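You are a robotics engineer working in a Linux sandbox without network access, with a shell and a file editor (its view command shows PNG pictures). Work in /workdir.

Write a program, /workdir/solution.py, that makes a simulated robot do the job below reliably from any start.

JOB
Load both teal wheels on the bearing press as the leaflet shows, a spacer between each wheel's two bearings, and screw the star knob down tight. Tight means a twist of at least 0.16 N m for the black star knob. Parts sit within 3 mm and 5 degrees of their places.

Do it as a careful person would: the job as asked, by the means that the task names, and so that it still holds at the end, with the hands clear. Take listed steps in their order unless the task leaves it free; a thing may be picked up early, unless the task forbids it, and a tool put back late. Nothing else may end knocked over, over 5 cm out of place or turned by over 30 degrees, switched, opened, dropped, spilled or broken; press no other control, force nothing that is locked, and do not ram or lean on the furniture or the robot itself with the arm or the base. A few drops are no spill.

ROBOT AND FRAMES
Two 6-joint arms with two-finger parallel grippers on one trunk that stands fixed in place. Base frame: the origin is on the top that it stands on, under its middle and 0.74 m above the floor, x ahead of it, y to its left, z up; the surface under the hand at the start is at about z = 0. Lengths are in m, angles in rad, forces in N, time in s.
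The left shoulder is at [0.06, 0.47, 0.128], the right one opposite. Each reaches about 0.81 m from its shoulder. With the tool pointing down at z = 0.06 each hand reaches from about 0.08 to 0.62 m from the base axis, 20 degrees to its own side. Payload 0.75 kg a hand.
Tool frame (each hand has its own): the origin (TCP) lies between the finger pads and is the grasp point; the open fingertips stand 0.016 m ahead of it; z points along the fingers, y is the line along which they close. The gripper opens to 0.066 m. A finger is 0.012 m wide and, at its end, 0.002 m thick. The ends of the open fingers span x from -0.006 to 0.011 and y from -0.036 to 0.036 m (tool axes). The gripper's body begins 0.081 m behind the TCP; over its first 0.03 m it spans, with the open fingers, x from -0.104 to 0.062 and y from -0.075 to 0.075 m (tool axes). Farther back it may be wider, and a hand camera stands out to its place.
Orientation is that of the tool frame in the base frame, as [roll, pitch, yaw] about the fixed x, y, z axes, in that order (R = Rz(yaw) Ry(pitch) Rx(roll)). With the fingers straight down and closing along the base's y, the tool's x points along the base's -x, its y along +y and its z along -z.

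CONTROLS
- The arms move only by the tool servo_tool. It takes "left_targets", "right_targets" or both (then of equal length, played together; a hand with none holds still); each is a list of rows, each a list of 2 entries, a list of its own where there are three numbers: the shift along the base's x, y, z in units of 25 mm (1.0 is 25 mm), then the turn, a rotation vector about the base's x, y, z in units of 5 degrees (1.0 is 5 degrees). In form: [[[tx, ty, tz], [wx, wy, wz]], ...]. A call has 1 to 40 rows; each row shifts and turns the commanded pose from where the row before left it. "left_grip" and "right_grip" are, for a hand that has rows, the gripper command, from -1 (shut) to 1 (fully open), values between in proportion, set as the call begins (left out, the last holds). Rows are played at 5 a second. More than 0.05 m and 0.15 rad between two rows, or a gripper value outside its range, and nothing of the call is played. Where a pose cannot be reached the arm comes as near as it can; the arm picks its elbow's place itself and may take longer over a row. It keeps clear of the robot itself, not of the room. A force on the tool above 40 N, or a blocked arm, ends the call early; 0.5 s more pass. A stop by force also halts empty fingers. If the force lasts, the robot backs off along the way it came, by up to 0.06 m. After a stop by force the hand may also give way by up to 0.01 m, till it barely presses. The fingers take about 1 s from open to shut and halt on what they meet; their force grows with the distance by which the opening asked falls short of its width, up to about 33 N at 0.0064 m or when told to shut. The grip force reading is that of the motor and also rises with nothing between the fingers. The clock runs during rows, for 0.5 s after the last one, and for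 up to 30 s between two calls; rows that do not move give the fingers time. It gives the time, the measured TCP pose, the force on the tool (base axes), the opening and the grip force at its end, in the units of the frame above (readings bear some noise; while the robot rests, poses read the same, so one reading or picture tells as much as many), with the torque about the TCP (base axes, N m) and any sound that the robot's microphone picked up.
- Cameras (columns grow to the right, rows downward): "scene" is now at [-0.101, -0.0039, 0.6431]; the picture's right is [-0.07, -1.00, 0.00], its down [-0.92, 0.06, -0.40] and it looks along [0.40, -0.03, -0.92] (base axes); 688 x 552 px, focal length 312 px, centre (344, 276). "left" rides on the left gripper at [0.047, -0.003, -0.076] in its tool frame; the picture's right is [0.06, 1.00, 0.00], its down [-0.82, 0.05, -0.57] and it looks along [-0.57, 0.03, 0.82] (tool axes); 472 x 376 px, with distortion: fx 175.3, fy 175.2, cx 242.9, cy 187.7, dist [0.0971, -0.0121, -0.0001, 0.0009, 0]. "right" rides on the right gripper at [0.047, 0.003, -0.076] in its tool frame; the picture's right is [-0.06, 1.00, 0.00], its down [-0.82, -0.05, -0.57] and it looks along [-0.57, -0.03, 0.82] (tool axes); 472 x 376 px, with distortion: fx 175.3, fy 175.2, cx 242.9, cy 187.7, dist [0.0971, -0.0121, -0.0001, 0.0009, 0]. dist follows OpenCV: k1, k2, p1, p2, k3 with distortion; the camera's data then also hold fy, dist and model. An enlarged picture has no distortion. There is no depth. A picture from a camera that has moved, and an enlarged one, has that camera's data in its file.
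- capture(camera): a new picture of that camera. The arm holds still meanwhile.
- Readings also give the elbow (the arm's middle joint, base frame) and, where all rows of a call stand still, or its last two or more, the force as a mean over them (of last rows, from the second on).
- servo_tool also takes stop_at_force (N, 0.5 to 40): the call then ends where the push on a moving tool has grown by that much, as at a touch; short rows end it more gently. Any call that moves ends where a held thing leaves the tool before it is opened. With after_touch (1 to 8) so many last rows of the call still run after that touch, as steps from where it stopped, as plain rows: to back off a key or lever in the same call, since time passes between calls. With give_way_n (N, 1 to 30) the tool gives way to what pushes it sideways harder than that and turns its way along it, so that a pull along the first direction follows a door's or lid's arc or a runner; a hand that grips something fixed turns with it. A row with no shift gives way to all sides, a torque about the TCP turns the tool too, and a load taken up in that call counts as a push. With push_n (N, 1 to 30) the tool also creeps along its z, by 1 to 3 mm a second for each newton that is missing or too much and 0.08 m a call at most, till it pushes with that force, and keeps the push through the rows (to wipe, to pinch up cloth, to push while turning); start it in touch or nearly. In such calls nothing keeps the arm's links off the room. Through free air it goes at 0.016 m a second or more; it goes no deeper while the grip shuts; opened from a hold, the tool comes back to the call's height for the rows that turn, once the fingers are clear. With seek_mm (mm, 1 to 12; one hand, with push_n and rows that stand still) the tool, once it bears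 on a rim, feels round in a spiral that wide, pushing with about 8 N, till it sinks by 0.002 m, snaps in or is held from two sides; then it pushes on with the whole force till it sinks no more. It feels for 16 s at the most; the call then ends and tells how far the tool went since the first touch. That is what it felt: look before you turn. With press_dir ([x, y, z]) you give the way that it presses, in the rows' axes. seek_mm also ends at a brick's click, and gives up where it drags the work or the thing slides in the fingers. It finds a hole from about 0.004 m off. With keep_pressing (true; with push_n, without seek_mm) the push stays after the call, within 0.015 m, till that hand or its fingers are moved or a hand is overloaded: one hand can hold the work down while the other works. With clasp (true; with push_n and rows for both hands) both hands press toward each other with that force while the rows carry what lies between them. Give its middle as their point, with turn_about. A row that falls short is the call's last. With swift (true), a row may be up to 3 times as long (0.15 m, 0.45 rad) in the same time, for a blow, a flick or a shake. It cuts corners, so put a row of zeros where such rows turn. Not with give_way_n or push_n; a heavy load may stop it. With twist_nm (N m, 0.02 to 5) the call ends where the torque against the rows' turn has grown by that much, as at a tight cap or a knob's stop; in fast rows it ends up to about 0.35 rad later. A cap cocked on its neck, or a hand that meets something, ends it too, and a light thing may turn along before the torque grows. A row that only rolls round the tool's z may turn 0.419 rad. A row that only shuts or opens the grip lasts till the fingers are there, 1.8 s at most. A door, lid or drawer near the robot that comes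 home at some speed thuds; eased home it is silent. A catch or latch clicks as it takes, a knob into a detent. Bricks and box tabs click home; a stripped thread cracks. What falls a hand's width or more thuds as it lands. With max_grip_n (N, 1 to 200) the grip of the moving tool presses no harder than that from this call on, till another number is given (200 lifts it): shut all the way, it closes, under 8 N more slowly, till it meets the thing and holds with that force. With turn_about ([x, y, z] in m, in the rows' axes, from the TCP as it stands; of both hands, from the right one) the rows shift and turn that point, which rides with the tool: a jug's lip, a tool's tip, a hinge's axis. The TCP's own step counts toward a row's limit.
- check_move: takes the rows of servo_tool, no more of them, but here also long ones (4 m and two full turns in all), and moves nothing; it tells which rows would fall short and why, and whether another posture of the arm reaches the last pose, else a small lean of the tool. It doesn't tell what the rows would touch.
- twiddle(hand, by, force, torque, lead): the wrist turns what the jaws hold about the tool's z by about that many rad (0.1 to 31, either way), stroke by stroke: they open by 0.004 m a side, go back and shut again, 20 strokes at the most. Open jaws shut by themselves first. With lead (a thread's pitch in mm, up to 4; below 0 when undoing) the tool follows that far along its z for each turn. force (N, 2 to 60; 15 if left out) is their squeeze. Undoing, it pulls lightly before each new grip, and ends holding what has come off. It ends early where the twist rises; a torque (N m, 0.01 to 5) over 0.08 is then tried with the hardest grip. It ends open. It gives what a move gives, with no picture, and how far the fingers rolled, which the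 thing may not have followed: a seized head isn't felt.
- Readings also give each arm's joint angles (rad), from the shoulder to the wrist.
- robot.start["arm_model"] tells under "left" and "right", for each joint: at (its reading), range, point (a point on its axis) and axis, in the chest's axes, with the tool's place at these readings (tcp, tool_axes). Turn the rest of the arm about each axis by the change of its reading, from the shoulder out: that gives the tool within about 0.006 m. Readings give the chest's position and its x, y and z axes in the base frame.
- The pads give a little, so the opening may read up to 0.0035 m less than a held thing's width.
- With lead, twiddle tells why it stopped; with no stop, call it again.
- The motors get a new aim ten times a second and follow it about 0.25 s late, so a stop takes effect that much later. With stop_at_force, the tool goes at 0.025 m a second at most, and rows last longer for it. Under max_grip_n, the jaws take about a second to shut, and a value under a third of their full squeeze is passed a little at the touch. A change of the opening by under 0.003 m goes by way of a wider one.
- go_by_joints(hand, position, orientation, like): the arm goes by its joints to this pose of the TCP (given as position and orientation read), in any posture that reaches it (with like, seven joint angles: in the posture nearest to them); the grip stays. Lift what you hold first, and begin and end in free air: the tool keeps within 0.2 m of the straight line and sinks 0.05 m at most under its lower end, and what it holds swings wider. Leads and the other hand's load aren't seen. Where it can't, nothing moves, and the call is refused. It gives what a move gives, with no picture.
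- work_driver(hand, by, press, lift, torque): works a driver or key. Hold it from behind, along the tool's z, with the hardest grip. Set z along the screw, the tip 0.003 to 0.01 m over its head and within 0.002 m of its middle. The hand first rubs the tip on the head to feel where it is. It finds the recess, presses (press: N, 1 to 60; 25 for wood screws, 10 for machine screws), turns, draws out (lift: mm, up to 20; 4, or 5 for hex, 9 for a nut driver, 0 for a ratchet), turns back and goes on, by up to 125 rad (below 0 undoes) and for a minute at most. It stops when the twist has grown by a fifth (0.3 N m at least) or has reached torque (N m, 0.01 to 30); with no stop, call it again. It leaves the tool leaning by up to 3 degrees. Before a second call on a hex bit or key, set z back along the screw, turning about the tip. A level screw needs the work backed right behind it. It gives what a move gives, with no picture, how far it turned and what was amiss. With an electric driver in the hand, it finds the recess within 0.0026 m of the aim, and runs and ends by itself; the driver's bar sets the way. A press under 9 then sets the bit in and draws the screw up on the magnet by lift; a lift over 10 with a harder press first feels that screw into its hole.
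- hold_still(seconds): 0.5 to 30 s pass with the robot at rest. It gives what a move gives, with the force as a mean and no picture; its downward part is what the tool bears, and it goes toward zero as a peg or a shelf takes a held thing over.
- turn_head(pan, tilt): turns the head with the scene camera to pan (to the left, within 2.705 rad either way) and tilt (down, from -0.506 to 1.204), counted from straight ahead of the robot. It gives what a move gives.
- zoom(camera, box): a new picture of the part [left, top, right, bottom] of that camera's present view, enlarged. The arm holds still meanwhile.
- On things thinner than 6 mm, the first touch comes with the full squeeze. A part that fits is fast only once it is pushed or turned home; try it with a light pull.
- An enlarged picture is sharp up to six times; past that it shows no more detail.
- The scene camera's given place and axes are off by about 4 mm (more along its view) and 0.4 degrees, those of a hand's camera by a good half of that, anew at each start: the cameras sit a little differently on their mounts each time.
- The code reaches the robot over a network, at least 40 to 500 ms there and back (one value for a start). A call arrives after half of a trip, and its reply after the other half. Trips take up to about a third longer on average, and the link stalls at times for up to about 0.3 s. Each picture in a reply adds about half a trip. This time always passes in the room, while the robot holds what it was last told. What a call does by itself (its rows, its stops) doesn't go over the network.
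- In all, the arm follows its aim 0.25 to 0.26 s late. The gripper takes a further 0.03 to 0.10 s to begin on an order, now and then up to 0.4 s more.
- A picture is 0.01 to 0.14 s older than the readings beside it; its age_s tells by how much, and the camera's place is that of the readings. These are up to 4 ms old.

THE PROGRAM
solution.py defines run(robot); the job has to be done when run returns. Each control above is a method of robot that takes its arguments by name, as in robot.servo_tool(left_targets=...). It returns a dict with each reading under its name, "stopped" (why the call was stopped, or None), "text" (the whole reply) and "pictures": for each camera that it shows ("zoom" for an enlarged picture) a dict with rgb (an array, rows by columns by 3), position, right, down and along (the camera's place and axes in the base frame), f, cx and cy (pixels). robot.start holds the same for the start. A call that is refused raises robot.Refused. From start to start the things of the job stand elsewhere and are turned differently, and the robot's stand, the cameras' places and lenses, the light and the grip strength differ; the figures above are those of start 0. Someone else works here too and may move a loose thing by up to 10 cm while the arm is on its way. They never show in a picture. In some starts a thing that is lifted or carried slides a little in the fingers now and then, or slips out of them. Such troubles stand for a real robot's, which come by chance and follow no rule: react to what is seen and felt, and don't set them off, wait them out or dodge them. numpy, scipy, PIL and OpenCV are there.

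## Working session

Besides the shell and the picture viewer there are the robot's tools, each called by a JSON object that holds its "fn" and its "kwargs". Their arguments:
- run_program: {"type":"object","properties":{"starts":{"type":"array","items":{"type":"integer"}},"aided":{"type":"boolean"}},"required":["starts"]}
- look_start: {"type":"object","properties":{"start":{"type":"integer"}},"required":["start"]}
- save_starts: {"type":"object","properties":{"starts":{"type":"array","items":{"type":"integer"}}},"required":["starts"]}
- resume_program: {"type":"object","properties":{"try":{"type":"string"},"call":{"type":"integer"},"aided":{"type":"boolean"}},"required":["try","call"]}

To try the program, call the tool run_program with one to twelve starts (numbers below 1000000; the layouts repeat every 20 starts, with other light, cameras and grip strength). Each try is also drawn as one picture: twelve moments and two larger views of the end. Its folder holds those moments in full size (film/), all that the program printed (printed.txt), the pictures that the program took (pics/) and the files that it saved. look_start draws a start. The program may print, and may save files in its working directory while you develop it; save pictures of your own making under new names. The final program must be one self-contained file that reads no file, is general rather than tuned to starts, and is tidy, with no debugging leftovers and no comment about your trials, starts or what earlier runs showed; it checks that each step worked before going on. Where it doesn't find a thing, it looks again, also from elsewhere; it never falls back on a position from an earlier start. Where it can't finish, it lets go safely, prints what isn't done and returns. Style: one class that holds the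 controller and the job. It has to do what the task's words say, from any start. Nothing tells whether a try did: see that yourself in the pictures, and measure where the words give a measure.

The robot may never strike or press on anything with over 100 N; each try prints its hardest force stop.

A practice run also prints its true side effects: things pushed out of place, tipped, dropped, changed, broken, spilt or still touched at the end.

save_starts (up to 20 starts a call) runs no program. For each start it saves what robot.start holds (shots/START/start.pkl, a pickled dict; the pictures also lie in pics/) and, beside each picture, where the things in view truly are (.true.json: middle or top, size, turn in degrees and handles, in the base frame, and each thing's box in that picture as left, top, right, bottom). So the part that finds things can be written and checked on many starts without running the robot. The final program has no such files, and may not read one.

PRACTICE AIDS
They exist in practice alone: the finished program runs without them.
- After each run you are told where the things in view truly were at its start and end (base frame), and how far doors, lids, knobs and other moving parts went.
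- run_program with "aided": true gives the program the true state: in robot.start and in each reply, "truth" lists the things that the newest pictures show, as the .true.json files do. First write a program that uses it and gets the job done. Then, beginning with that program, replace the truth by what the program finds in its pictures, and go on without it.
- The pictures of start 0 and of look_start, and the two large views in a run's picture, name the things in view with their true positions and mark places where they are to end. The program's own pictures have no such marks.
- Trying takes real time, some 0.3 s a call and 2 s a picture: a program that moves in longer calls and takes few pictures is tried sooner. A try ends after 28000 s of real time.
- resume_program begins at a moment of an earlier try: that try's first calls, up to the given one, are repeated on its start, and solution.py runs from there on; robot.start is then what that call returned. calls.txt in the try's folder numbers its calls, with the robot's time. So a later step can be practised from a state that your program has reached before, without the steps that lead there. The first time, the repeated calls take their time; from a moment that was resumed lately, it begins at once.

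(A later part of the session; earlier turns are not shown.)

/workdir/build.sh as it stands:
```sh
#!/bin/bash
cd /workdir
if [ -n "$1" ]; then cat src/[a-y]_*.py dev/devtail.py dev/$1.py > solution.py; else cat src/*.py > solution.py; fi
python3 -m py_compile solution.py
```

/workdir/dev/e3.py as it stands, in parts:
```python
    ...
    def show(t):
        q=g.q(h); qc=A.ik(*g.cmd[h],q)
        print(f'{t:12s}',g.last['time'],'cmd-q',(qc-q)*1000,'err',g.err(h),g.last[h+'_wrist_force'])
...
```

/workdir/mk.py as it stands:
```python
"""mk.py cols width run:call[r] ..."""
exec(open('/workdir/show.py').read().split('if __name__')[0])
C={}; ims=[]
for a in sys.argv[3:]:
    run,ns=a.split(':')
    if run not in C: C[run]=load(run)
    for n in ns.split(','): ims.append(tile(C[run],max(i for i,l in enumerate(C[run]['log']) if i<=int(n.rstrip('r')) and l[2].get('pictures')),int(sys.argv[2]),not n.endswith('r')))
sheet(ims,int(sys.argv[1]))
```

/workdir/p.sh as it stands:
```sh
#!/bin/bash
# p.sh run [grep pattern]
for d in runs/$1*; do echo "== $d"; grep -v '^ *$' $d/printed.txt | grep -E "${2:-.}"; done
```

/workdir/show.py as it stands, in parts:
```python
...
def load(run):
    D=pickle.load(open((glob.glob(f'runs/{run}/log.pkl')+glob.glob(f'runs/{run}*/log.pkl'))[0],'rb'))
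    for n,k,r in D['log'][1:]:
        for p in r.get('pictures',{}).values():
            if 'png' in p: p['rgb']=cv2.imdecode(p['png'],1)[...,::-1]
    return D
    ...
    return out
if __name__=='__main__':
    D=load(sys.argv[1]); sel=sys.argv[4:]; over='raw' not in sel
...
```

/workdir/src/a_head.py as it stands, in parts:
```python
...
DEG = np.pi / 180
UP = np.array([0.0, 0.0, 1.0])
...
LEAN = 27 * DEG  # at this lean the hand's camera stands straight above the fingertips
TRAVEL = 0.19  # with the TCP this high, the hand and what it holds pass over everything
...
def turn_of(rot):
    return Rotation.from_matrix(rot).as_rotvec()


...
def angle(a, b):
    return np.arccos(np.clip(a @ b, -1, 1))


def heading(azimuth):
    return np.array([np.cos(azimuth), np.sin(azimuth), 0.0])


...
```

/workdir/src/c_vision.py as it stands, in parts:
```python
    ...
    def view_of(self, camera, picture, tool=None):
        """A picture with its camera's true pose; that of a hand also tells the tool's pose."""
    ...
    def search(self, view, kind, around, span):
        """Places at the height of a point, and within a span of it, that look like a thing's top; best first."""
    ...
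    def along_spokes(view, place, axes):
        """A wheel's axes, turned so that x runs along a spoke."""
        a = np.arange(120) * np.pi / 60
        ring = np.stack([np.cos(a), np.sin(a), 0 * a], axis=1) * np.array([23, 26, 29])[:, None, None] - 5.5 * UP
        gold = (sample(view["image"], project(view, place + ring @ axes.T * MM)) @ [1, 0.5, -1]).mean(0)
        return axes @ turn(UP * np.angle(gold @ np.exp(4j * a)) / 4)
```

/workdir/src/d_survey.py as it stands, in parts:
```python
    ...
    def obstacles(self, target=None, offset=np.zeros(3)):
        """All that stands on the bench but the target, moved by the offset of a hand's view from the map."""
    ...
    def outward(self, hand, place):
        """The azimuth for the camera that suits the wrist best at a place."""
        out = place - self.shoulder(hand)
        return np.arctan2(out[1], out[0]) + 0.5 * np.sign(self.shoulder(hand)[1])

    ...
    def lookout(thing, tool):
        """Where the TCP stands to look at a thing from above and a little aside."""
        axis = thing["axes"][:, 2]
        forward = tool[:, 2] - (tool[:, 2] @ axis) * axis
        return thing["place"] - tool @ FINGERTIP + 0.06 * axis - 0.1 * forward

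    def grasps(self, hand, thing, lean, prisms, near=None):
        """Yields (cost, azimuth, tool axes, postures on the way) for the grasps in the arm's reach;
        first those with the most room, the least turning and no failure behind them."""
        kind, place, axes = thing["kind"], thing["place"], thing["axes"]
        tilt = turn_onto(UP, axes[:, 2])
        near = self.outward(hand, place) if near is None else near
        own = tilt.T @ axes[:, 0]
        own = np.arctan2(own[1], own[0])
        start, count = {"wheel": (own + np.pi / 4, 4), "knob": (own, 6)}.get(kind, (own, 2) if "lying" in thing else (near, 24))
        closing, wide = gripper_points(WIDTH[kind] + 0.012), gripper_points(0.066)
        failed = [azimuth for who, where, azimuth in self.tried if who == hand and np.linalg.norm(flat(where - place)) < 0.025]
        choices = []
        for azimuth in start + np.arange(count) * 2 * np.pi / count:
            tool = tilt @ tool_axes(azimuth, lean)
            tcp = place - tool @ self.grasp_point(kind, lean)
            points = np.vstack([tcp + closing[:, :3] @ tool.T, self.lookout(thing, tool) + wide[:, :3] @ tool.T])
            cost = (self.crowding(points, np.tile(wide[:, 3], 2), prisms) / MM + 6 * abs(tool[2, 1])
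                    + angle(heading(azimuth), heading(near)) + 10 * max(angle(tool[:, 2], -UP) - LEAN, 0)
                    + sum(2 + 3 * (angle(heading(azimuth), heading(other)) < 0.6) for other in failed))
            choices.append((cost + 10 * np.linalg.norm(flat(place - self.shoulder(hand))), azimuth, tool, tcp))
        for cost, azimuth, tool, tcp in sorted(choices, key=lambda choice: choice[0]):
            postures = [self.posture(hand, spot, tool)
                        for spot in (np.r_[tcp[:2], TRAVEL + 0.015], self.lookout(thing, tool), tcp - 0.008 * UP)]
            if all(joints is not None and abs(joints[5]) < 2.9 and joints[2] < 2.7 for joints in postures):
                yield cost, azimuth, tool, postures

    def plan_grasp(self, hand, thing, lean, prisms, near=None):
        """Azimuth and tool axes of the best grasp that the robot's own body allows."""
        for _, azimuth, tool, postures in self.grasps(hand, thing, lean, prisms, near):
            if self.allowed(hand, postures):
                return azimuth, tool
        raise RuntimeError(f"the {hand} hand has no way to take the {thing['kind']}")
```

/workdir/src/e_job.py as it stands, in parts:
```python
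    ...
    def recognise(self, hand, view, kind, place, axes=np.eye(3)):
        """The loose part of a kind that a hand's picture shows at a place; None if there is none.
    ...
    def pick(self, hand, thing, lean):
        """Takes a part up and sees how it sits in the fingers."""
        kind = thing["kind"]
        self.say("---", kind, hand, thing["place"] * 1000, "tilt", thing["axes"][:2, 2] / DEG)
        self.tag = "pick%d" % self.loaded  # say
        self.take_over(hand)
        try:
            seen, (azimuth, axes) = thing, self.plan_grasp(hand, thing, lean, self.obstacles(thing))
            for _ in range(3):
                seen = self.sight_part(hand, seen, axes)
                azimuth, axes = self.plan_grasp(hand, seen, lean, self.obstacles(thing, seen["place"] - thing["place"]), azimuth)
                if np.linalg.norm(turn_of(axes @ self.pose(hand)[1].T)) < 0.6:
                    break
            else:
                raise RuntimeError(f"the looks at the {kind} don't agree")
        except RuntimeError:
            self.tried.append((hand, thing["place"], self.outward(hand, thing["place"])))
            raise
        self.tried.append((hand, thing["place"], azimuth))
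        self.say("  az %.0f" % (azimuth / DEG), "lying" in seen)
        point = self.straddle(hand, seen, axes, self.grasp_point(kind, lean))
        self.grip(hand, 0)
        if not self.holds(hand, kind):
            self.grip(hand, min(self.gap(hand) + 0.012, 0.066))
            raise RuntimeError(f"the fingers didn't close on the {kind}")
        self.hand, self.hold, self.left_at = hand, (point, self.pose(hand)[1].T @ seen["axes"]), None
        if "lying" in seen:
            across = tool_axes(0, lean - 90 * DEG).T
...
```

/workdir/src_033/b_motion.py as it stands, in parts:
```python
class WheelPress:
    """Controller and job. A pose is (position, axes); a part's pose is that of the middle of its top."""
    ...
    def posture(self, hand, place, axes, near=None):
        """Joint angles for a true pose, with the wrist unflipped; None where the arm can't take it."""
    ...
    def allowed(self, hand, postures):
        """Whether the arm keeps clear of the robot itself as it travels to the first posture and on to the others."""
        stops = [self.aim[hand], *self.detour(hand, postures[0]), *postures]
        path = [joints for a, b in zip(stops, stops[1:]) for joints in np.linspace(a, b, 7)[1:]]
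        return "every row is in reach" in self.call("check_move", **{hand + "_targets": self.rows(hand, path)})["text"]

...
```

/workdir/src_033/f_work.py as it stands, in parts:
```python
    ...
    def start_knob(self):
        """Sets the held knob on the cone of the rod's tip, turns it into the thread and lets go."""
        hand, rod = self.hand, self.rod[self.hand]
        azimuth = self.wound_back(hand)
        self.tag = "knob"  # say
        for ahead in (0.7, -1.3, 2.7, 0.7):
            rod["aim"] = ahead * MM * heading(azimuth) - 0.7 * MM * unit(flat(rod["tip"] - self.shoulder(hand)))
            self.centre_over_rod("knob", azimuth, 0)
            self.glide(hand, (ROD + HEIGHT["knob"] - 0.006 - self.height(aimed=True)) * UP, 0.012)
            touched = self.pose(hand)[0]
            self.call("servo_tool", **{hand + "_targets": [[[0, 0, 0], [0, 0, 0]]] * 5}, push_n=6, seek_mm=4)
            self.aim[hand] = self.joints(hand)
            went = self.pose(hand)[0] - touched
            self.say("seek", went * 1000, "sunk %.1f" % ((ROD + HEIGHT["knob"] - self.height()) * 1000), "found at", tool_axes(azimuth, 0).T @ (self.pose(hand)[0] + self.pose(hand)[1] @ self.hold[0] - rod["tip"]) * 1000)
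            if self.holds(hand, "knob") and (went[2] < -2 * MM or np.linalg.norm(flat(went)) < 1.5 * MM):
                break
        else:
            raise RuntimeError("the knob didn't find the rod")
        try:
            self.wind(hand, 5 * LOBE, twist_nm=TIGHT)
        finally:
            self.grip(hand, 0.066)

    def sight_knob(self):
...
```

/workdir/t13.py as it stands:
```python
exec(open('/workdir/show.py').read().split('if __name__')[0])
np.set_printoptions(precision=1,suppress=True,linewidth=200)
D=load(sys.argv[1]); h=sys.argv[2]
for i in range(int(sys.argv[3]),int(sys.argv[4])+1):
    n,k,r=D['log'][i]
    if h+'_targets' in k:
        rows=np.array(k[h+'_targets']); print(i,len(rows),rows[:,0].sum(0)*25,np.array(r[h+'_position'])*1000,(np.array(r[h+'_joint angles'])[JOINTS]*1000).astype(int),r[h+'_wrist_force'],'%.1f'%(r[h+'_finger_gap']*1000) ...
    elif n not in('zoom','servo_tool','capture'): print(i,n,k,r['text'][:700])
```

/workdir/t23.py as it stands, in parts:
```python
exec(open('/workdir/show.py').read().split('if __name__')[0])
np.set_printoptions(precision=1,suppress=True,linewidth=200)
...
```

```bash
cd /workdir && ./p.sh 034 | grep -v "  tip" | cut -c1-220
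```

```text
== runs/034_start2
[7 249s] survey [315.27  38.8   42.5 ] wh[240  92] wh[ 378 -178] dr[ 276 -360] dr[159 267] be[255 -97] be[258 162] be[ 255 -157] sp[ 253 -216] kn[ 329 -287]
[11 263s] on rod wheel [-0.23 -1.07 31.89] 0.08 ray 31.9
[11 263s] --- wheel left [240.  92.  52.] tilt [0. 0.]
[15 268s]   examine wheel [249.48 100.84  43.52] tilt [-9.44  6.71] 0.97
[16 268s]   az 312 False
[24 283s]   down [-2.22 -1.76  1.54]
[27 287s] held [0.28 0.17 0.95] [-1.11 -0.5 ] 31.2
[45 316s] entered 9.8 aim [-0.36  0.6 ]
[47 323s] release at -1.4 1
[54 333s] on rod wheel [-0.3   0.62 -0.65] 0.95 ray -2.1
[54 333s] --- bearing left [258.  162.6  29. ] tilt [0. 0.]
[58 342s]   examine bearing [261.2  168.62  29.25] tilt [-0.38 -0.72] 1.00
[59 342s]   az -29 False
[65 353s]   down [0.07 0.61 0.08]
[68 357s] held [1.11 0.01 0.56] [0.06 0.27] 20.7
[78 373s] entered 11.8 aim [-0.36  0.6 ]
[79 376s] release at 11.4 0
[85 384s] on rod bearing [-0.43  0.53  5.68] 0.80 ray 3.5
[95 403s] on rod bearing [-0.1   0.22 -0.22] 0.80 ray -0.9
[95 403s] --- drift left [159.93 267.25  22.  ] tilt [-2.51 -2.56]
[99 414s]   examine drift [167.76 274.7   15.01] tilt [ 4.82 -1.7 ] 0.95
[100 414s]   az -5 False
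[112 433s]   down [-0.4  -0.93 -0.15]
[115 437s] held [-0.06  0.26  0.86] [-0.35 -3.59] 28.8
[124 454s] entered 12.0 aim [-0.36  0.6 ]
[126 460s] release at -0.5 1
[132 467s] on rod drift [-0.25  0.6   0.53] 0.62 ray -1.3
[132 467s] --- bearing right [ 255.  -157.2   29. ] tilt [0. 0.]
[138 480s]   examine bearing [ 255.65 -160.26   30.57] tilt [0.06 0.39] 1.00
[139 480s]   az 29 False
[145 489s]   down [-0.1   0.41 -0.96]
[148 493s] held [ 1.5  -0.05 -0.86] [-0.07 -0.03] 20.9
[161 516s] entered 6.8 aim [-0.32 -0.62]
[162 519s] release at 6.5 0
[168 526s] on rod bearing [-0.13 -0.17 -0.15] 0.81 ray -0.8
[168 526s] --- spacer right [ 253.5 -216.5   32. ] tilt [0. 0.]
[172 533s]   examine spacer [ 255.35 -219.88   33.62] tilt [-1.84  2.88] 0.75
[172 533s]   spacer on peg True size says 22.4
[173 533s]   az 24 False
[179 544s]   down [-0.8   0.84  0.12]
[182 548s] held [ 1.22 -0.17  0.73] [ 0.18 -0.27] 11.5
[192 567s] entered 4.1 aim [-0.32 -0.62]
[200 577s] entered 6.2 aim [-1.13 -1.18]
  [201] STOP servo_tool stopped in row 3 (right hand): the force on the tool changed by as muc
  [203] STOP servo_tool stopped in row 4 (right hand): the force on the tool changed by as muc
  [205] STOP servo_tool stopped in row 3 (right hand): the force on the tool changed by as muc
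[205 586s] release at 33.6 2
[212 596s] on rod spacer [-1.7  -1.54  5.4 ] 0.66 ray -1.3
[212 596s] --- wheel right [ 378. -178.   52.] tilt [0. 0.]
[216 602s]   examine wheel [ 379.28 -178.84   53.22] tilt [ 1.18 -0.93] 0.99
Step 8: a pose is out of the arm's reach.
[218 604s] TROUBLE a pose is out of the arm's reach
[226 608s] survey [314.79  39.01  42.5 ] wh[ 378 -178] dr[ 275 -359] be[255 -97] kn[ 329 -287]
[226 608s] --- wheel right [ 378. -178.   52.] tilt [0. 0.]
[230 619s]   examine wheel [ 380.92 -179.96   54.9 ] tilt [-0.03 -0.09] 0.99
Step 8: a pose is out of the arm's reach.
[232 622s] TROUBLE a pose is out of the arm's reach
[240 625s] survey [314.86  38.98  42.5 ] wh[ 378 -178] dr[ 275 -359] be[255 -97] kn[ 329 -287]
[240 625s] --- wheel right [ 378. -178.   52.] tilt [0. 0.]
[244 637s]   examine wheel [ 380.91 -180.15   54.87] tilt [-0.08 -0.02] 0.98
Step 8: a pose is out of the arm's reach.
[246 640s] TROUBLE a pose is out of the arm's reach
[254 643s] survey [314.64  39.14  42.5 ] wh[ 378 -178] dr[ 275 -359] be[255 -97] kn[ 329 -287]
[254 643s] --- wheel right [ 378. -178.   52.] tilt [0. 0.]
[258 655s]   examine wheel [ 380.91 -180.28   54.79] tilt [0.01 0.05] 0.99
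Step 8: a pose is out of the arm's reach.
[260 658s] TROUBLE a pose is out of the arm's reach
[268 661s] survey [314.73  38.83  42.5 ] wh[ 378 -178] dr[ 275 -359] be[255 -97] kn[ 329 -287]
[268 661s] --- wheel right [ 378. -178.   52.] tilt [0. 0.]
[272 674s]   examine wheel [ 380.82 -179.91   55.17] tilt [ 0.04 -0.02] 0.99
Step 8: a pose is out of the arm's reach.
[274 677s] TROUBLE a pose is out of the arm's reach
[282 680s] survey [314.79  38.9   42.5 ] wh[ 378 -178] dr[ 275 -359] be[255 -97] kn[ 329 -287]
[282 680s] --- wheel right [ 378. -178.   52.] tilt [0. 0.]
[286 693s]   examine wheel [ 380.97 -180.08   54.88] tilt [-0.    0.03] 0.99
Step 8: a pose is out of the arm's reach.
[288 696s] TROUBLE a pose is out of the arm's reach
[296 699s] survey [314.88  38.86  42.5 ] wh[ 378 -178] dr[ 275 -359] be[255 -97] kn[ 329 -287]
[296 699s] --- wheel right [ 378. -178.   52.] tilt [0. 0.]
[300 712s]   examine wheel [ 380.87 -180.13   54.74] tilt [ 0.01 -0.01] 0.99
Step 8: a pose is out of the arm's reach.
[302 715s] TROUBLE a pose is out of the arm's reach
[310 718s] survey [314.92  39.05  42.5 ] wh[ 378 -178] dr[ 275 -359] be[255 -97] kn[ 329 -287]
[310 718s] --- wheel right [ 378. -178.   52.] tilt [0. 0.]
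[314 731s]   examine wheel [ 381.15 -179.86   54.81] tilt [0.04 0.  ] 0.98
Step 8: a pose is out of the arm's reach.
[316 733s] TROUBLE a pose is out of the arm's reach
[324 736s] survey [314.85  38.83  42.5 ] wh[ 378 -178] dr[ 275 -359] be[255 -97] kn[ 329 -287]
[324 736s] --- wheel right [ 378. -178.   52.] tilt [0. 0.]
[328 749s]   examine wheel [ 381.03 -180.1    55.09] tilt [-0.05 -0.04] 0.99
Step 8: a pose is out of the arm's reach.
[330 752s] TROUBLE a pose is out of the arm's reach
Not done: wheel, bearing, drift, knob still to be put on, and the knob to be tightened.
[331 755s] END 7
```

```bash
cd /workdir && sed -n '/^212 /,/^219 /p' runs/034_start2/calls.txt | cut -c1-100; cat > t24.py <<'E'
exec(open('/workdir/show.py').read().split('if __name__')[0])
np.set_printoptions(precision=2,suppress=True,linewidth=200)
D=load('034_start2'); L=D['log']
for i in range(212,220):
    n,k,r=L[i]; print(i,n,list(k)[:3],r['text'][:150].replace('\n',' ') if n=='check_move' else np.array(r.get('right_joint angles',0)))
g=WheelPress.__new__(WheelPress); g.__dict__.update(pickle.loads(L[218][2]['snap'])); g.state=L[215][2]; g.say=lambda *a:0
print(g.aim, turn_of(g.level['right'])/DEG, g.arm['right']['range'])
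print(g.tried)
E
python3 t24.py
```

```text
212 381.3 s servo_tool
213 383.5 s servo_tool
214 383.6 s zoom
215 383.8 s zoom
216 386.5 s servo_tool
217 390.7 s servo_tool
218 392.1 s servo_tool
219 394.8 s servo_tool
212 zoom ['camera', 'box'] 0
213 check_move ['right_targets'] every row is in reach
214 servo_tool ['right_targets', 'right_grip'] [ 1.08  0.31  0.    1.32 -0.47  1.64 -1.29]
215 servo_tool ['right_targets'] [ 1.07  0.38  0.    1.48 -0.46  1.46 -1.19]
216 zoom ['camera', 'box'] 0
217 check_move ['right_targets'] every row is in reach
218 servo_tool ['right_targets'] [ 1.08  0.35  0.    1.31 -0.46  1.67 -1.29]
219 servo_tool ['right_targets'] [ 0.39 -0.5   0.    2.03 -0.39  1.35 -2.11]
{'left': array([ 0.4 , -0.51,  2.04, -0.41,  1.34, -2.1 ]), 'right': array([ 1.08,  0.38,  1.48, -0.46,  1.46, -1.19])} [-0.02 -1.49  0.01] [[-3.05  3.05]
 [-1.82  1.22]
 [ 0.03  3.11]
 [-3.05  3.05]
 [-1.83  2.2 ]
 [-3.05  3.05]]
[]
```

```bash
cd /workdir && cat >> t24.py <<'E'
g.state=L[215][2]; g.scene=pic(D,7) if 0 else None
v=g.view_of('right',pic(D,216)); thing=[t for t in g.things if t['kind']=='wheel'][0]
seen=g.recognise('right',v,'wheel',thing['place']); seen['axes']=g.along_spokes(v,seen['place'],np.eye(3))
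print(seen, g.outward('right',thing['place'])/DEG)
pr=g.obstacles(thing,seen['place']-thing['place'])
for cost,az,tool,ps in g.grasps('right',seen,LEAN,pr):
    lo=g.lookout(seen,tool); print('%.2f %.0f'%(cost,az/DEG),np.array(ps),lo, g.posture('right',np.r_[lo[:2],TRAVEL],tool))
E
python3 t24.py | tail -22
```

```text
{'left': array([ 0.4 , -0.51,  2.04, -0.41,  1.34, -2.1 ]), 'right': array([ 1.08,  0.38,  1.48, -0.46,  1.46, -1.19])} [-0.02 -1.49  0.01] [[-3.05  3.05]
 [-1.82  1.22]
 [ 0.03  3.11]
 [-3.05  3.05]
 [-1.83  2.2 ]
 [-3.05  3.05]]
[]
{'kind': 'wheel', 'place': array([ 0.38, -0.18,  0.05]), 'axes': array([[ 0.72,  0.69,  0.  ],
       [-0.69,  0.72,  0.  ],
       [ 0.  ,  0.  ,  1.  ]])} 13.910672814529663
4.53 1 [[ 0.91  0.03  1.68 -0.37  1.16 -2.16]
 [ 1.01  0.01  1.97 -0.46  0.95 -1.93]
 [ 0.91  0.22  1.99 -0.53  0.71 -1.89]] [ 0.33 -0.18  0.13] [ 1.01 -0.05  1.82 -0.41  1.14 -2.03]
5.68 91 [[0.53 0.07 1.63 0.45 1.25 1.97]
 [0.41 0.08 1.89 0.52 1.06 1.73]
 [0.53 0.26 1.93 0.59 0.82 1.69]] [ 0.38 -0.23  0.13] [0.41 0.02 1.75 0.47 1.24 1.84]
6.10 271 [[ 0.88  0.55  0.92 -0.32  2.03 -0.81]
 [ 0.93  0.71  0.89 -0.28  1.92 -0.71]
 [ 0.88  0.63  1.3  -0.28  1.59 -0.67]] [ 0.38 -0.13  0.13] None
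51.49 181 [[0.6  0.6  0.84 0.31 2.11 0.68]
 [0.56 0.79 0.77 0.27 2.01 0.6 ]
 [0.6  0.67 1.24 0.27 1.65 0.54]] [ 0.44 -0.18  0.13] None
```

```bash
cd /workdir && python3 - <<'E'
def sub(f,a,b):
    s=open(f).read(); assert s.count(a)==1,(f,a,s.count(a)); open(f,'w').write(s.replace(a,b))
sub('src/d_survey.py','''            postures = [self.posture(hand, spot, tool)
                        for spot in (np.r_[tcp[:2], TRAVEL + 0.015], self.lookout(thing, tool), tcp - 0.008 * UP)]
''','''            lookout = self.lookout(thing, tool)
            spots = np.r_[lookout[:2], TRAVEL + 0.015], lookout, tcp - 0.008 * UP, np.r_[tcp[:2], TRAVEL + 0.015]
            postures = [self.posture(hand, spot, tool) for spot in spots]
''')
sub('src/d_survey.py','''        near = self.outward(hand, place) if near is None else near
''','''        easy = self.outward(hand, place)
        near = easy if near is None else near
''')
sub('src/d_survey.py','''                    + angle(heading(azimuth), heading(near)) + 10 * max(angle(tool[:, 2], -UP) - LEAN, 0)
''','''                    + 0.7 * angle(heading(azimuth), heading(near)) + 0.3 * angle(heading(azimuth), heading(easy))
                    + 10 * max(angle(tool[:, 2], -UP) - LEAN, 0)
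''')
sub('src/e_job.py','''        try:
            seen, (azimuth, axes) = thing, self.plan_grasp(hand, thing, lean, self.obstacles(thing))
            for _ in range(3):
''','''        seen, azimuth = thing, self.outward(hand, thing["place"])
        try:
            azimuth, axes = self.plan_grasp(hand, thing, lean, self.obstacles(thing))
            for _ in range(3):
''')
sub('src/e_job.py','''        except RuntimeError:
            self.tried.append((hand, thing["place"], self.outward(hand, thing["place"])))
            raise
        self.tried.append((hand, thing["place"], azimuth))
''','''        finally:
            self.tried.append((hand, thing["place"], azimuth))
''')
E
./p.sh 034 | sed -n '/--- bearing right/,/--- wheel right/p' | cut -c1-150; python3 t13.py 034_start2 right 186 207 | cut -c1-200;  python3 mk.py 4 400 034_start2:186,191,193,196,199,211,212,160
```

```text
[132 467s] --- bearing right [ 255.  -157.2   29. ] tilt [0. 0.]
[138 480s]   examine bearing [ 255.65 -160.26   30.57] tilt [0.06 0.39] 1.00
[139 480s]   az 29 False
[145 489s]   down [-0.1   0.41 -0.96]
[148 493s] held [ 1.5  -0.05 -0.86] [-0.07 -0.03] 20.9
[152 500s]   tip [-0.5  0.9] 0.70
[157 509s]   tip [-0.8 -0.7] 0.26 off part [  1.     0.39 -13.5 ]
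[160 514s]   tip [ 0.1 -0.2] 0.41 off part [  0.16   0.29 -16.25]
[161 516s] entered 6.8 aim [-0.32 -0.62]
[162 519s] release at 6.5 0
[167 526s]   tip [-0.3  0.6] 0.76
[168 526s] on rod bearing [-0.13 -0.17 -0.15] 0.81 ray -0.8
[168 526s] --- spacer right [ 253.5 -216.5   32. ] tilt [0. 0.]
[172 533s]   examine spacer [ 255.35 -219.88   33.62] tilt [-1.84  2.88] 0.75
[172 533s]   spacer on peg True size says 22.4
[173 533s]   az 24 False
[179 544s]   down [-0.8   0.84  0.12]
[182 548s] held [ 1.22 -0.17  0.73] [ 0.18 -0.27] 11.5
[186 555s]   tip [0.  0.1] 0.61
[191 564s]   tip [0.3 0.5] 0.41 off part [  0.59   0.59 -19.01]
[192 567s] entered 4.1 aim [-0.32 -0.62]
[193 567s]   tip [-2.2 -1.7] 0.37 off part [ -2.2  -1.7 -10. ]
[197 572s]   tip [-0.4 -0.3] 0.63
[199 574s]   tip [-0.5 -1. ] 0.15 off part [  0.6   -0.14 -15.96]
[200 577s] entered 6.2 aim [-1.13 -1.18]
  [201] STOP servo_tool stopped in row 3 (right hand): the force on the tool changed by as muc
  [203] STOP servo_tool stopped in row 4 (right hand): the force on the tool changed by as muc
  [205] STOP servo_tool stopped in row 3 (right hand): the force on the tool changed by as muc
[205 586s] release at 33.6 2
[211 596s]   tip [-0.1  0.3] 0.74
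[212 596s] on rod spacer [-1.7  -1.54  5.4 ] 0.66 ray -1.3
[212 596s] --- wheel right [ 378. -178.   52.] tilt [0. 0.]
187 8 [ 17.6  11.7 -12.4] [307.4  27.7 146.5] [ 1199   454  1267  -291  1058 -2454] [-1.3, -5.3, 1.1] 11.5 
188 8 [-0.2  1.5  5.7] [307.2  30.5 153.9] [ 1206   452  1251  -304  1066 -2443] [0.3, -1.4, 1.5] 11.5 
189 8 [ 0.  -0.8 -1. ] [307.   28.4 154.3] [ 1203   449  1257  -297  1068 -2445] [1.2, 2.8, 2.8] 11.5 
190 8 [ 0.1  0.5 -1.2] [306.6  29.5 153. ] [ 1204   450  1257  -300  1065 -2438] [0.7, 0.2, 4.5] 11.5 
192 10 [ -0.   -0.  -21.5] [309.4  31.  139.9] [ 1203   459  1293  -318  1008 -2423] [-1.3, 0.2, 12.1] 11.5 
194 5 [-0.  -0.  60.1] [308.4  29.  174.5] [ 1201   461  1159  -283  1171 -2480] [-1.3, -4.4, -4.3] 11.5 
195 3 [-15.5 -13.7  20.8] [292.5  17.2 197.7] [ 1223   368  1239  -293  1157 -2452] [4.2, 12.7, 3.3] 11.5 
196 8 [ -2.3   1.7 -45.9] [289.4  18.1 166.3] [ 1230   382  1319  -307  1075 -2421] [0.4, 2.1, 3.0] 11.5 
198 8 [ 16.6  10.7 -14. ] [305.8  28.8 150.4] [ 1206   454  1260  -300  1066 -2442] [-0.9, -5.6, 0.4] 11.5 
200 10 [ -0.   -0.  -19.9] [308.9  30.3 137.9] [ 1203   463  1292  -314  1014 -2424] [1.9, 4.2, 5.2] 11.5 
201 7 [ -0.   -0.  -25.5] [308.7  30.2 136.2] [ 1203   459  1304  -316  1000 -2421] [-1.6, -5.1, -4.8] 11.5 stopped in row 3 (righ
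202 11 [-0. -0. -5.] [308.7  30.3 136.3] [ 1203   457  1306  -318   997 -2416] [-1.4, -2.8, 2.6] 11.5 
203 7 [ -0.   -0.  -25.6] [308.7  30.2 136.1] [ 1204   456  1312  -323   990 -2409] [-1.3, -6.2, -6.5] 11.5 stopped in row 4 (righ
204 11 [-0. -0. -5.] [308.8  30.3 136.4] [ 1204   459  1304  -319  1000 -2414] [-3.5, -11.0, -1.1] 11.5 
205 7 [ -0.   -0.  -25.6] [308.7  30.3 136.2] [ 1203   457  1306  -318   997 -2419] [-1.0, -5.2, -0.9] 11.5 stopped in row 3 (righ
206 5 [0. 0. 0.] [309.   30.2 136.3] [ 1203   457  1306  -318   997 -2423] [0.4, 3.8, 0.5] 20.7 
207 5 [-0.  -0.  63.7] [309.3  30.3 186.8] [ 1203   457  1131  -286  1190 -2482] [0.5, -0.5, -4.0] 20.7 
```

View /workdir/m.png

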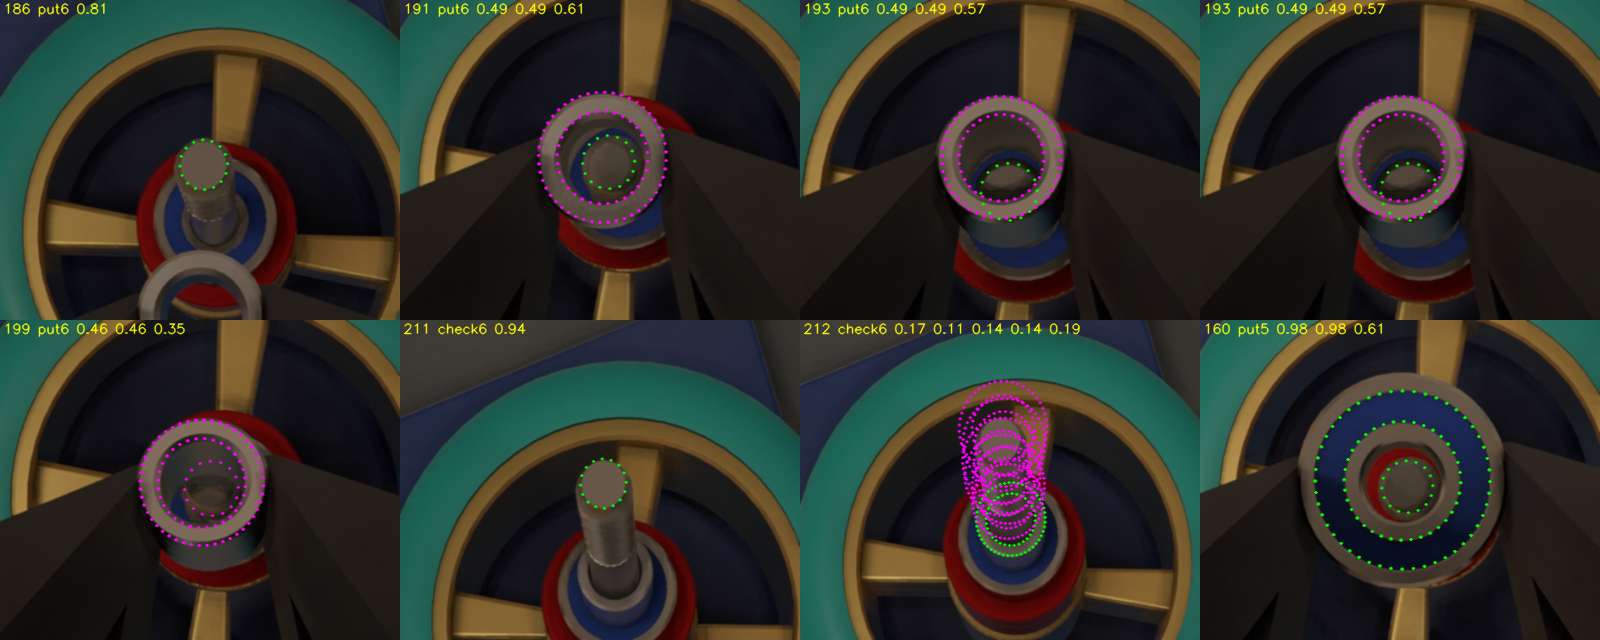

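```bash
cd /workdir && python3 - <<'E'
import glob,re
from collections import defaultdict
S=defaultdict(list)
for f in sorted(glob.glob('runs/0[2-3]*/printed.txt')):
    if int(f[5:8])<24: continue
    kind=None; cur=[]
    for l in open(f):
        m=re.search(r'--- (\w+) (\w+)',l)
        if m: kind,hand=m.groups(); cur=[]
        m=re.search(r'entered (\S+)',l)
        if m: cur.append(float(m[1]))
        m=re.search(r'release at (\S+) (\d)',l)
        if m: S[kind].append((f[5:-12],hand,cur,float(m[1]),int(m[2]))); cur=[]
for k,v in S.items():
    print(k,len(v),'first-try',sum(len(x[2])==1 for x in v))
    for x in v:
        if len(x[2])!=1 or x[3]>14 or x[2][-1]<7.5: print('    ',x)
E
```

```text
bearing 49 first-try 45
     ('030_start131', 'left', [2.0, 6.9], 11.7, 0)
     ('031_start144', 'left', [4.6, 10.0], 6.8, 1)
     ('031_start154', 'left', [2.7, 7.6], 10.3, 0)
     ('031_start157', 'right', [-1.9, 10.0], 8.6, 1)
     ('034_start2', 'right', [6.8], 6.5, 0)
spacer 28 first-try 25
     ('031_start142', 'right', [1.5, 12.2], 6.3, 0)
     ('033_start1', 'left', [4.0, 10.8], 6.2, 0)
     ('034_start2', 'right', [4.1, 6.2], 33.6, 2)
wheel 18 first-try 18
drift 17 first-try 17
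```

```bash
cd /workdir && ./build.sh x8
```

```text
(no output)
```

{"fn": "run_program", "kwargs": {"starts": [162,170,179,165]}}

```text
start 162: the program ran to its end; ended at 1228 s after 615 calls; force stops 0; side effects: none; picture: runs/035_start162/film.png
truly, at the start (base frame, m): bearing press middle [0.317, 0.037, 0.071], turned -131.0 degrees; blue sealed bearing middle [0.256, 0.16, 0.026], turned -90.0 degrees; bearing spacer middle [0.256, 0.28, 0.027], turned -90.0 degrees; teal stunt wheel middle [0.381, 0.24, 0.042], turned -90.0 degrees; blue sealed bearing middle [0.256, 0.22, 0.026], turned -90.0 degrees; red press drift middle [0.16, 0.267, 0.007], turned 42.0 degrees; blue sealed bearing middle [0.256, -0.1, 0.026], turned -90.0 degrees; bearing spacer middle [0.256, -0.22, 0.027], turned -90.0 degrees; teal stunt wheel middle [0.381, -0.18, 0.042], turned -90.0 degrees; blue sealed bearing middle [0.256, -0.16, 0.026], turned -90.0 degrees; red press drift middle [0.277, -0.362, 0.019], turned -135.0 degrees; black star knob middle [0.331, -0.29, 0.026], turned -90.0 degrees; wheel press kit board middle [0.361, 0.03, 0.018], turned -90.0 degrees; wheel press leaflet middle [0.635, 0.09, 0.133], turned -90.0 degrees
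truly, at the end (base frame, m): bearing press middle [0.315, 0.037, 0.071], turned -132.0 degrees; blue sealed bearing middle [0.315, 0.037, 0.062], turned -99.0 degrees; bearing spacer middle [0.315, 0.037, 0.054], turned -106.0 degrees; teal stunt wheel middle [0.314, 0.037, 0.054], turned -123.0 degrees; blue sealed bearing middle [0.315, 0.037, 0.045], turned -77.0 degrees; red press drift middle [0.314, 0.037, 0.073], turned 18.0 degrees; blue sealed bearing middle [0.315, 0.037, 0.1], turned -63.0 degrees; teal stunt wheel middle [0.314, 0.037, 0.092], turned -60.0 degrees; blue sealed bearing middle [0.315, 0.037, 0.083], turned -83.0 degrees; red press drift middle [0.315, 0.037, 0.111], turned -62.0 degrees; black star knob middle [0.315, 0.037, 0.127], turned 98.0 degrees; threadlock dropper middle [0.376, -0.51, 0.039], turned 90.0 degrees; grease pot middle [0.276, -0.505, 0.023], turned -100.0 degrees; lube dropper middle [0.376, 0.56, 0.039], turned 90.0 degrees; paste pot middle [0.276, 0.565, 0.021], turned -100.0 degrees; purple stunt peg middle [0.466, -0.51, 0.025], turned 90.0 degrees
]   end/face 0.3014278 0.19549121
Both wheels are loaded and the knob is tight.
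[615 1228s] END 11

start 170: the program ran to its end; ended at 982 s after 490 calls; force stops 0; side effects: none; picture: runs/035_start170/film.png
truly, at the start (base frame, m): bearing press middle [0.301, 0.03, 0.071], turned -90.0 degrees; blue sealed bearing middle [0.256, 0.16, 0.026], turned -90.0 degrees; bearing spacer middle [0.256, 0.28, 0.027], turned -90.0 degrees; teal stunt wheel middle [0.381, 0.24, 0.042], turned -90.0 degrees; blue sealed bearing middle [0.256, 0.22, 0.026], turned -90.0 degrees; red press drift middle [0.165, 0.247, 0.007], turned -23.0 degrees; blue sealed bearing middle [0.256, -0.1, 0.026], turned -90.0 degrees; bearing spacer middle [0.256, -0.22, 0.027], turned -90.0 degrees; teal stunt wheel middle [0.381, -0.18, 0.042], turned -90.0 degrees; blue sealed bearing middle [0.256, -0.16, 0.026], turned -90.0 degrees; red press drift middle [0.16, -0.054, 0.007], turned -71.0 degrees; black star knob middle [0.331, -0.29, 0.026], turned -90.0 degrees; wheel press kit board middle [0.361, 0.03, 0.018], turned -90.0 degrees; wheel press leaflet middle [0.632, 0.018, 0.133], turned -89.0 degrees
truly, at the end (base frame, m): bearing press middle [0.301, 0.03, 0.071], turned -90.0 degrees; blue sealed bearing middle [0.301, 0.03, 0.083], turned -98.0 degrees; bearing spacer middle [0.301, 0.03, 0.054], turned -91.0 degrees; teal stunt wheel middle [0.301, 0.03, 0.054], turned -124.0 degrees; blue sealed bearing middle [0.301, 0.03, 0.045], turned -102.0 degrees; red press drift middle [0.301, 0.03, 0.073], turned -45.0 degrees; blue sealed bearing middle [0.301, 0.03, 0.1], turned -97.0 degrees; teal stunt wheel middle [0.301, 0.03, 0.092], turned -52.0 degrees; red press drift middle [0.301, 0.03, 0.111], turned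 -85.0 degrees; black star knob middle [0.301, -0.342, 0.02], turned -60.0 degrees; threadlock dropper middle [0.376, -0.51, 0.039], turned 90.0 degrees; grease pot middle [0.276, -0.505, 0.023], turned -100.0 degrees; lube dropper middle [0.376, 0.56, 0.039], turned 90.0 degrees; paste pot middle [0.276, 0.565, 0.021], turned -100.0 degrees; purple stunt peg middle [0.466, -0.51, 0.025], turned 90.0 degrees; teal stunt peg middle [0.466, 0.56, 0.025], turned 90.0 degrees
hanged by as mu
Not done: knob still to be put on, and the knob to be tightened.
[490 982s] END 10

start 179: the program ran to its end; ended at 925 s after 458 calls; force stops 0; side effects: none; picture: runs/035_start179/film.png
truly, at the start (base frame, m): bearing press middle [0.29, 0.028, 0.071], turned -90.0 degrees; blue sealed bearing middle [0.244, 0.158, 0.026], turned -90.0 degrees; bearing spacer middle [0.243, 0.278, 0.027], turned -90.0 degrees; teal stunt wheel middle [0.368, 0.238, 0.042], turned -90.0 degrees; blue sealed bearing middle [0.244, 0.218, 0.026], turned -90.0 degrees; red press drift middle [0.227, 0.434, 0.019], turned -100.0 degrees; blue sealed bearing middle [0.245, -0.102, 0.026], turned -90.0 degrees; bearing spacer middle [0.246, -0.222, 0.027], turned -90.0 degrees; teal stunt wheel middle [0.371, -0.182, 0.042], turned -90.0 degrees; blue sealed bearing middle [0.246, -0.162, 0.026], turned -90.0 degrees; red press drift middle [0.243, -0.351, 0.019], turned -127.0 degrees; black star knob middle [0.322, -0.292, 0.026], turned -90.0 degrees; wheel press kit board middle [0.35, 0.028, 0.018], turned -90.0 degrees; wheel press leaflet middle [0.626, 0.032, 0.133], turned -90.0 degrees
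truly, at the end (base frame, m): bearing press middle [0.29, 0.028, 0.071], turned -90.0 degrees; blue sealed bearing middle [0.29, 0.028, 0.083], turned -98.0 degrees; bearing spacer middle [0.29, 0.028, 0.054], turned -111.0 degrees; teal stunt wheel middle [0.289, 0.028, 0.054], turned -122.0 degrees; blue sealed bearing middle [0.29, 0.028, 0.045], turned -100.0 degrees; red press drift middle [0.29, 0.028, 0.111], turned 119.0 degrees; blue sealed bearing middle [0.289, 0.028, 0.1], turned -92.0 degrees; teal stunt wheel middle [0.289, 0.028, 0.092], turned -53.0 degrees; blue sealed bearing middle [0.29, 0.028, 0.062], turned -77.0 degrees; black star knob middle [0.215, -0.224, 0.02], turned -69.0 degrees; threadlock dropper middle [0.376, -0.51, 0.039], turned 90.0 degrees; grease pot middle [0.276, -0.505, 0.023], turned -100.0 degrees; lube dropper middle [0.376, 0.56, 0.039], turned 90.0 degrees; paste pot middle [0.276, 0.565, 0.021], turned -100.0 degrees; purple stunt peg middle [0.466, -0.51, 0.025], turned 90.0 degrees; teal stunt peg middle [0.466, 0.56, 0.025], turned 90.0 degrees
hanged by as mu
Not done: knob still to be put on, and the knob to be tightened.
[458 925s] END 10

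start 165: the program ran to its end; ended at 948 s after 441 calls; force stops 0; side effects: none; picture: runs/035_start165/film.png
truly, at the start (base frame, m): bearing press middle [0.251, -0.02, 0.071], turned -90.0 degrees; blue sealed bearing middle [0.206, 0.11, 0.026], turned -90.0 degrees; bearing spacer middle [0.206, 0.23, 0.027], turned -90.0 degrees; teal stunt wheel middle [0.331, 0.19, 0.042], turned -90.0 degrees; blue sealed bearing middle [0.206, 0.17, 0.026], turned -90.0 degrees; red press drift middle [0.108, -0.001, 0.007], turned 120.0 degrees; blue sealed bearing middle [0.206, -0.15, 0.026], turned -90.0 degrees; bearing spacer middle [0.206, -0.27, 0.027], turned -90.0 degrees; teal stunt wheel middle [0.331, -0.23, 0.042], turned -90.0 degrees; blue sealed bearing middle [0.206, -0.21, 0.026], turned -90.0 degrees; red press drift middle [0.198, -0.413, 0.019], turned -21.0 degrees; black star knob middle [0.281, -0.34, 0.026], turned -90.0 degrees; wheel press kit board middle [0.311, -0.02, 0.018], turned -90.0 degrees; wheel press leaflet middle [0.576, -0.02, 0.133], turned -90.0 degrees; threadlock dropper middle [0.326, -0.56, 0.039], turned 90.0 degrees; grease pot middle [0.226, -0.555, 0.023], turned -100.0 degrees
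truly, at the end (base frame, m): bearing press middle [0.251, -0.02, 0.071], turned -90.0 degrees; blue sealed bearing middle [0.251, -0.02, 0.1], turned -88.0 degrees; bearing spacer middle [0.251, -0.02, 0.092], turned -93.0 degrees; teal stunt wheel middle [0.251, -0.02, 0.092], turned -134.0 degrees; blue sealed bearing middle [0.251, -0.02, 0.062], turned -89.0 degrees; red press drift middle [0.251, -0.02, 0.073], turned -132.0 degrees; blue sealed bearing middle [0.251, -0.02, 0.083], turned -91.0 degrees; teal stunt wheel middle [0.251, -0.02, 0.054], turned -43.0 degrees; blue sealed bearing middle [0.251, -0.02, 0.045], turned -75.0 degrees; red press drift middle [0.251, -0.02, 0.111], turned 131.0 degrees; black star knob middle [0.251, -0.02, 0.127], turned -12.0 degrees; lube dropper middle [0.326, 0.51, 0.039], turned 90.0 degrees; threadlock dropper middle [0.326, -0.56, 0.039], turned 90.0 degrees; teal stunt peg middle [0.416, 0.51, 0.025], turned 90.0 degrees; paste pot middle [0.226, 0.515, 0.021], turned -100.0 degrees; purple stunt peg middle [0.416, -0.56, 0.025], turned 90.0 degrees
]   end/face 0.43997654 0.18596815
Both wheels are loaded and the knob is tight.
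[441 947s] END 11
```

```bash
cd /workdir; for s in 170 179 162; do ./p.sh 035_start$s | sed -n '/--- knob/,$p' | grep -v "  tip" | cut -c1-190; done; ./p.sh 035 'TROUBLE|release at (1[5-9]|[2-9][0-9])|entered [-0-4]\.'
```

```text
[412 673s] --- knob right [ 325.56 -289.35   32.  ] tilt [-0.83 -0.01]
[416 680s]   examine knob [ 325.46 -295.84   34.72] tilt [ 0.45 -0.26] 0.65
[417 680s]   az 328 False
[422 690s]   down [-0.3   0.69 -0.65]
[425 694s] held [ 1.3  -0.07 -2.  ] [-0.16  0.69] 35.1
Step 11: the right hand has no way to take the knob.
[426 697s] TROUBLE the right hand has no way to take the knob
[434 721s] survey [288.95  27.18  42.5 ] 
Step 11: the right hand has no way to take the knob.
[434 721s] TROUBLE the right hand has no way to take the knob
[441 721s] survey [288.9   27.18  42.5 ] kn[ 431 -461]
Step 11: the right hand has no way to take the knob.
[441 721s] TROUBLE the right hand has no way to take the knob
[448 721s] survey [288.91  26.27  42.5 ] kn[ 471 -473]
Step 11: the right hand has no way to take the knob.
[448 721s] TROUBLE the right hand has no way to take the knob
[455 721s] survey [288.91  27.2   42.5 ] kn[ 471 -471]
Step 11: the right hand has no way to take the knob.
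[455 721s] TROUBLE the right hand has no way to take the knob
[462 721s] survey [288.91  26.27  42.5 ] kn[ 430 -463]
Step 11: the right hand has no way to take the knob.
[462 721s] TROUBLE the right hand has no way to take the knob
[469 721s] survey [288.91  26.27  42.5 ] 
Step 11: the right hand has no way to take the knob.
[469 721s] TROUBLE the right hand has no way to take the knob
[476 721s] survey [288.89  27.2   42.5 ] 
Step 11: the right hand has no way to take the knob.
[476 721s] TROUBLE the right hand has no way to take the knob
[483 721s] survey [288.95  27.18  42.5 ] 
Step 11: the right hand has no way to take the knob.
[483 721s] TROUBLE the right hand has no way to take the knob
[484 721s] SET DOWN [ 298. -347.   28.] lean 27
  [487] STOP servo_tool stopped in row 10 (right hand): the force on the tool changed by as mu
Not done: knob still to be put on, and the knob to be tightened.
[490 982s] END 10
[376 620s] --- knob right [ 313.96 -287.66   32.  ] tilt [-0.76  0.07]
[381 630s]   examine knob [ 320.08 -287.11   42.44] tilt [0.23 1.17] 0.72
[382 630s]   az 330 False
[390 645s]   down [-0.26 -0.36  0.96]
[393 649s] held [ 0.21  0.09 -0.4 ] [-1.09  0.15] 35.4
Step 11: the right hand has no way to take the knob.
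[394 651s] TROUBLE the right hand has no way to take the knob
[402 673s] survey [277.   29.   42.5] 
Step 11: the right hand has no way to take the knob.
[402 673s] TROUBLE the right hand has no way to take the knob
[409 673s] survey [277.   29.   42.5] kn[ 469 -478]
Step 11: the right hand has no way to take the knob.
[409 673s] TROUBLE the right hand has no way to take the knob
[416 673s] survey [278.   29.   42.5] 
Step 11: the right hand has no way to take the knob.
[416 673s] TROUBLE the right hand has no way to take the knob
[423 673s] survey [277.   29.   42.5] kn[ 469 -471]
Step 11: the right hand has no way to take the knob.
[423 673s] TROUBLE the right hand has no way to take the knob
[430 673s] survey [277.   29.   42.5] 
Step 11: the right hand has no way to take the knob.
[430 673s] TROUBLE the right hand has no way to take the knob
[437 673s] survey [277.   29.   42.5] 
Step 11: the right hand has no way to take the knob.
[437 673s] TROUBLE the right hand has no way to take the knob
[444 673s] survey [278.   29.   42.5] kn[ 468 -459]
Step 11: the right hand has no way to take the knob.
[444 673s] TROUBLE the right hand has no way to take the knob
[451 673s] survey [277.   29.   42.5] 
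Step 11: the right hand has no way to take the knob.
[451 673s] TROUBLE the right hand has no way to take the knob
[452 673s] SET DOWN [ 211. -219.   28.] lean 26
  [455] STOP servo_tool stopped in row 13 (right hand): the force on the tool changed by as mu
Not done: knob still to be put on, and the knob to be tightened.
[458 925s] END 10
[474 800s] --- knob right [ 332.58 -286.78   32.  ] tilt [-1.53 -0.5 ]
[478 808s]   examine knob [ 327.96 -290.19   38.34] tilt [ 1.67 -0.34] 0.70
[479 808s]   az -29 False
[491 830s]   down [0.13 0.08 0.02]
[494 834s] held [ 0.59 -0.18 -1.7 ] [0.9  1.78] 35.3
[496 836s] SET DOWN [229.  89.  28.] lean 27
  [499] STOP servo_tool stopped in row 12 (right hand): the force on the tool changed by as mu
[501 868s] --- knob left [229.  89.  28.] tilt [-0.  0.]
[506 879s]   examine knob [230.07  95.44  26.8 ] tilt [ 2.21 -1.34] 0.65
[513 896s]   examine knob [232.01  94.97  31.44] tilt [ 1.68 -1.24] 0.70
[514 896s]   az 181 False
[517 903s]   down [-0.16  0.49  0.14]
[520 907s] held [-0.61  0.02  1.28] [2.52 0.31] 33.9
[533 947s] seek [-1.3  0.9 -0.3] sunk -0.6 found at [  0.28   1.71 -16.61]
[547 984s] seek [-0.9  0.3 -0.6] sunk -0.4 found at [ -0.94   1.38 -16.37]
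[557 1014s]   examine knob [316.42  40.84 144.62] tilt [-0.63 -2.23] 0.67
[557 1014s] knob on rod [-0.51 -1.36 17.53] 0.67
[557 1014s]   end/face 0.08528646 0.19804431
[562 1031s] stroke 4.18 [ 1.68  1.26 -0.52] [0.6, 0.2, 5.6] 0.07 34.8
[568 1055s] stroke 4.17 [ 0.28  0.76 -2.99] [-4.2, 8.2, 0.2] 0.05 33.9
[574 1078s] stroke 4.18 [ 1.58 -0.24 -2.96] [4.2, -6.1, 3.4] 0.05 33.9
[579 1101s] stroke 4.17 [ 1.98 -0.14 -1.92] [0.5, -0.4, 1.4] 0.03 34.7
[584 1123s] stroke 4.17 [ 1.78 -0.24 -0.39] [0.8, 0.0, -0.3] 0.05 34.8
[590 1147s] stroke 4.17 [1.28 0.46 1.34] [-0.9, 2.1, 2.6] 0.03 33.8
[595 1170s] stroke 4.17 [ 2.58 -0.14  0.47] [1.9, -2.9, 2.4] 0.04 34.9
  [601] STOP servo_tool stopped in row 29 (left hand): the torque grew by the amount asked; th
[602 1194s]   twist -0.1 -1.453 free [0.07, 0.05, 0.05, 0.03, 0.05, 0.03, 0.04]
[603 1195s]   twist 0.21 -1.457 free [0.07, 0.05, 0.05, 0.03, 0.05, 0.03, 0.04]
[604 1196s]   twist 0.32 -1.481 free [0.07, 0.05, 0.05, 0.03, 0.05, 0.03, 0.04]
[611 1212s]   examine knob [316.54  40.88 138.29] tilt [-0.39 -0.71] 0.62
[611 1212s] knob on rod [-0.39 -1.33 11.2 ] 0.62
[611 1212s]   end/face 0.3014278 0.19549121
Both wheels are loaded and the knob is tight.
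[615 1228s] END 11
== runs/035_start162
[20 36s] TROUBLE the rod isn't to be seen
[35 56s] TROUBLE the rod isn't to be seen
[92 173s] TROUBLE the bearing doesn't show where it should be
[393 659s] TROUBLE the hand was stopped as it rose
== runs/035_start165
== runs/035_start170
[90 161s] entered 3.9 aim [-0.34  0.61]
[426 697s] TROUBLE the right hand has no way to take the knob
[434 721s] TROUBLE the right hand has no way to take the knob
[441 721s] TROUBLE the right hand has no way to take the knob
[448 721s] TROUBLE the right hand has no way to take the knob
[455 721s] TROUBLE the right hand has no way to take the knob
[462 721s] TROUBLE the right hand has no way to take the knob
[469 721s] TROUBLE the right hand has no way to take the knob
[476 721s] TROUBLE the right hand has no way to take the knob
[483 721s] TROUBLE the right hand has no way to take the knob
== runs/035_start179
[394 651s] TROUBLE the right hand has no way to take the knob
[402 673s] TROUBLE the right hand has no way to take the knob
[409 673s] TROUBLE the right hand has no way to take the knob
[416 673s] TROUBLE the right hand has no way to take the knob
[423 673s] TROUBLE the right hand has no way to take the knob
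[430 673s] TROUBLE the right hand has no way to take the knob
[437 673s] TROUBLE the right hand has no way to take the knob
[444 673s] TROUBLE the right hand has no way to take the knob
[451 673s] TROUBLE the right hand has no way to take the knob
```

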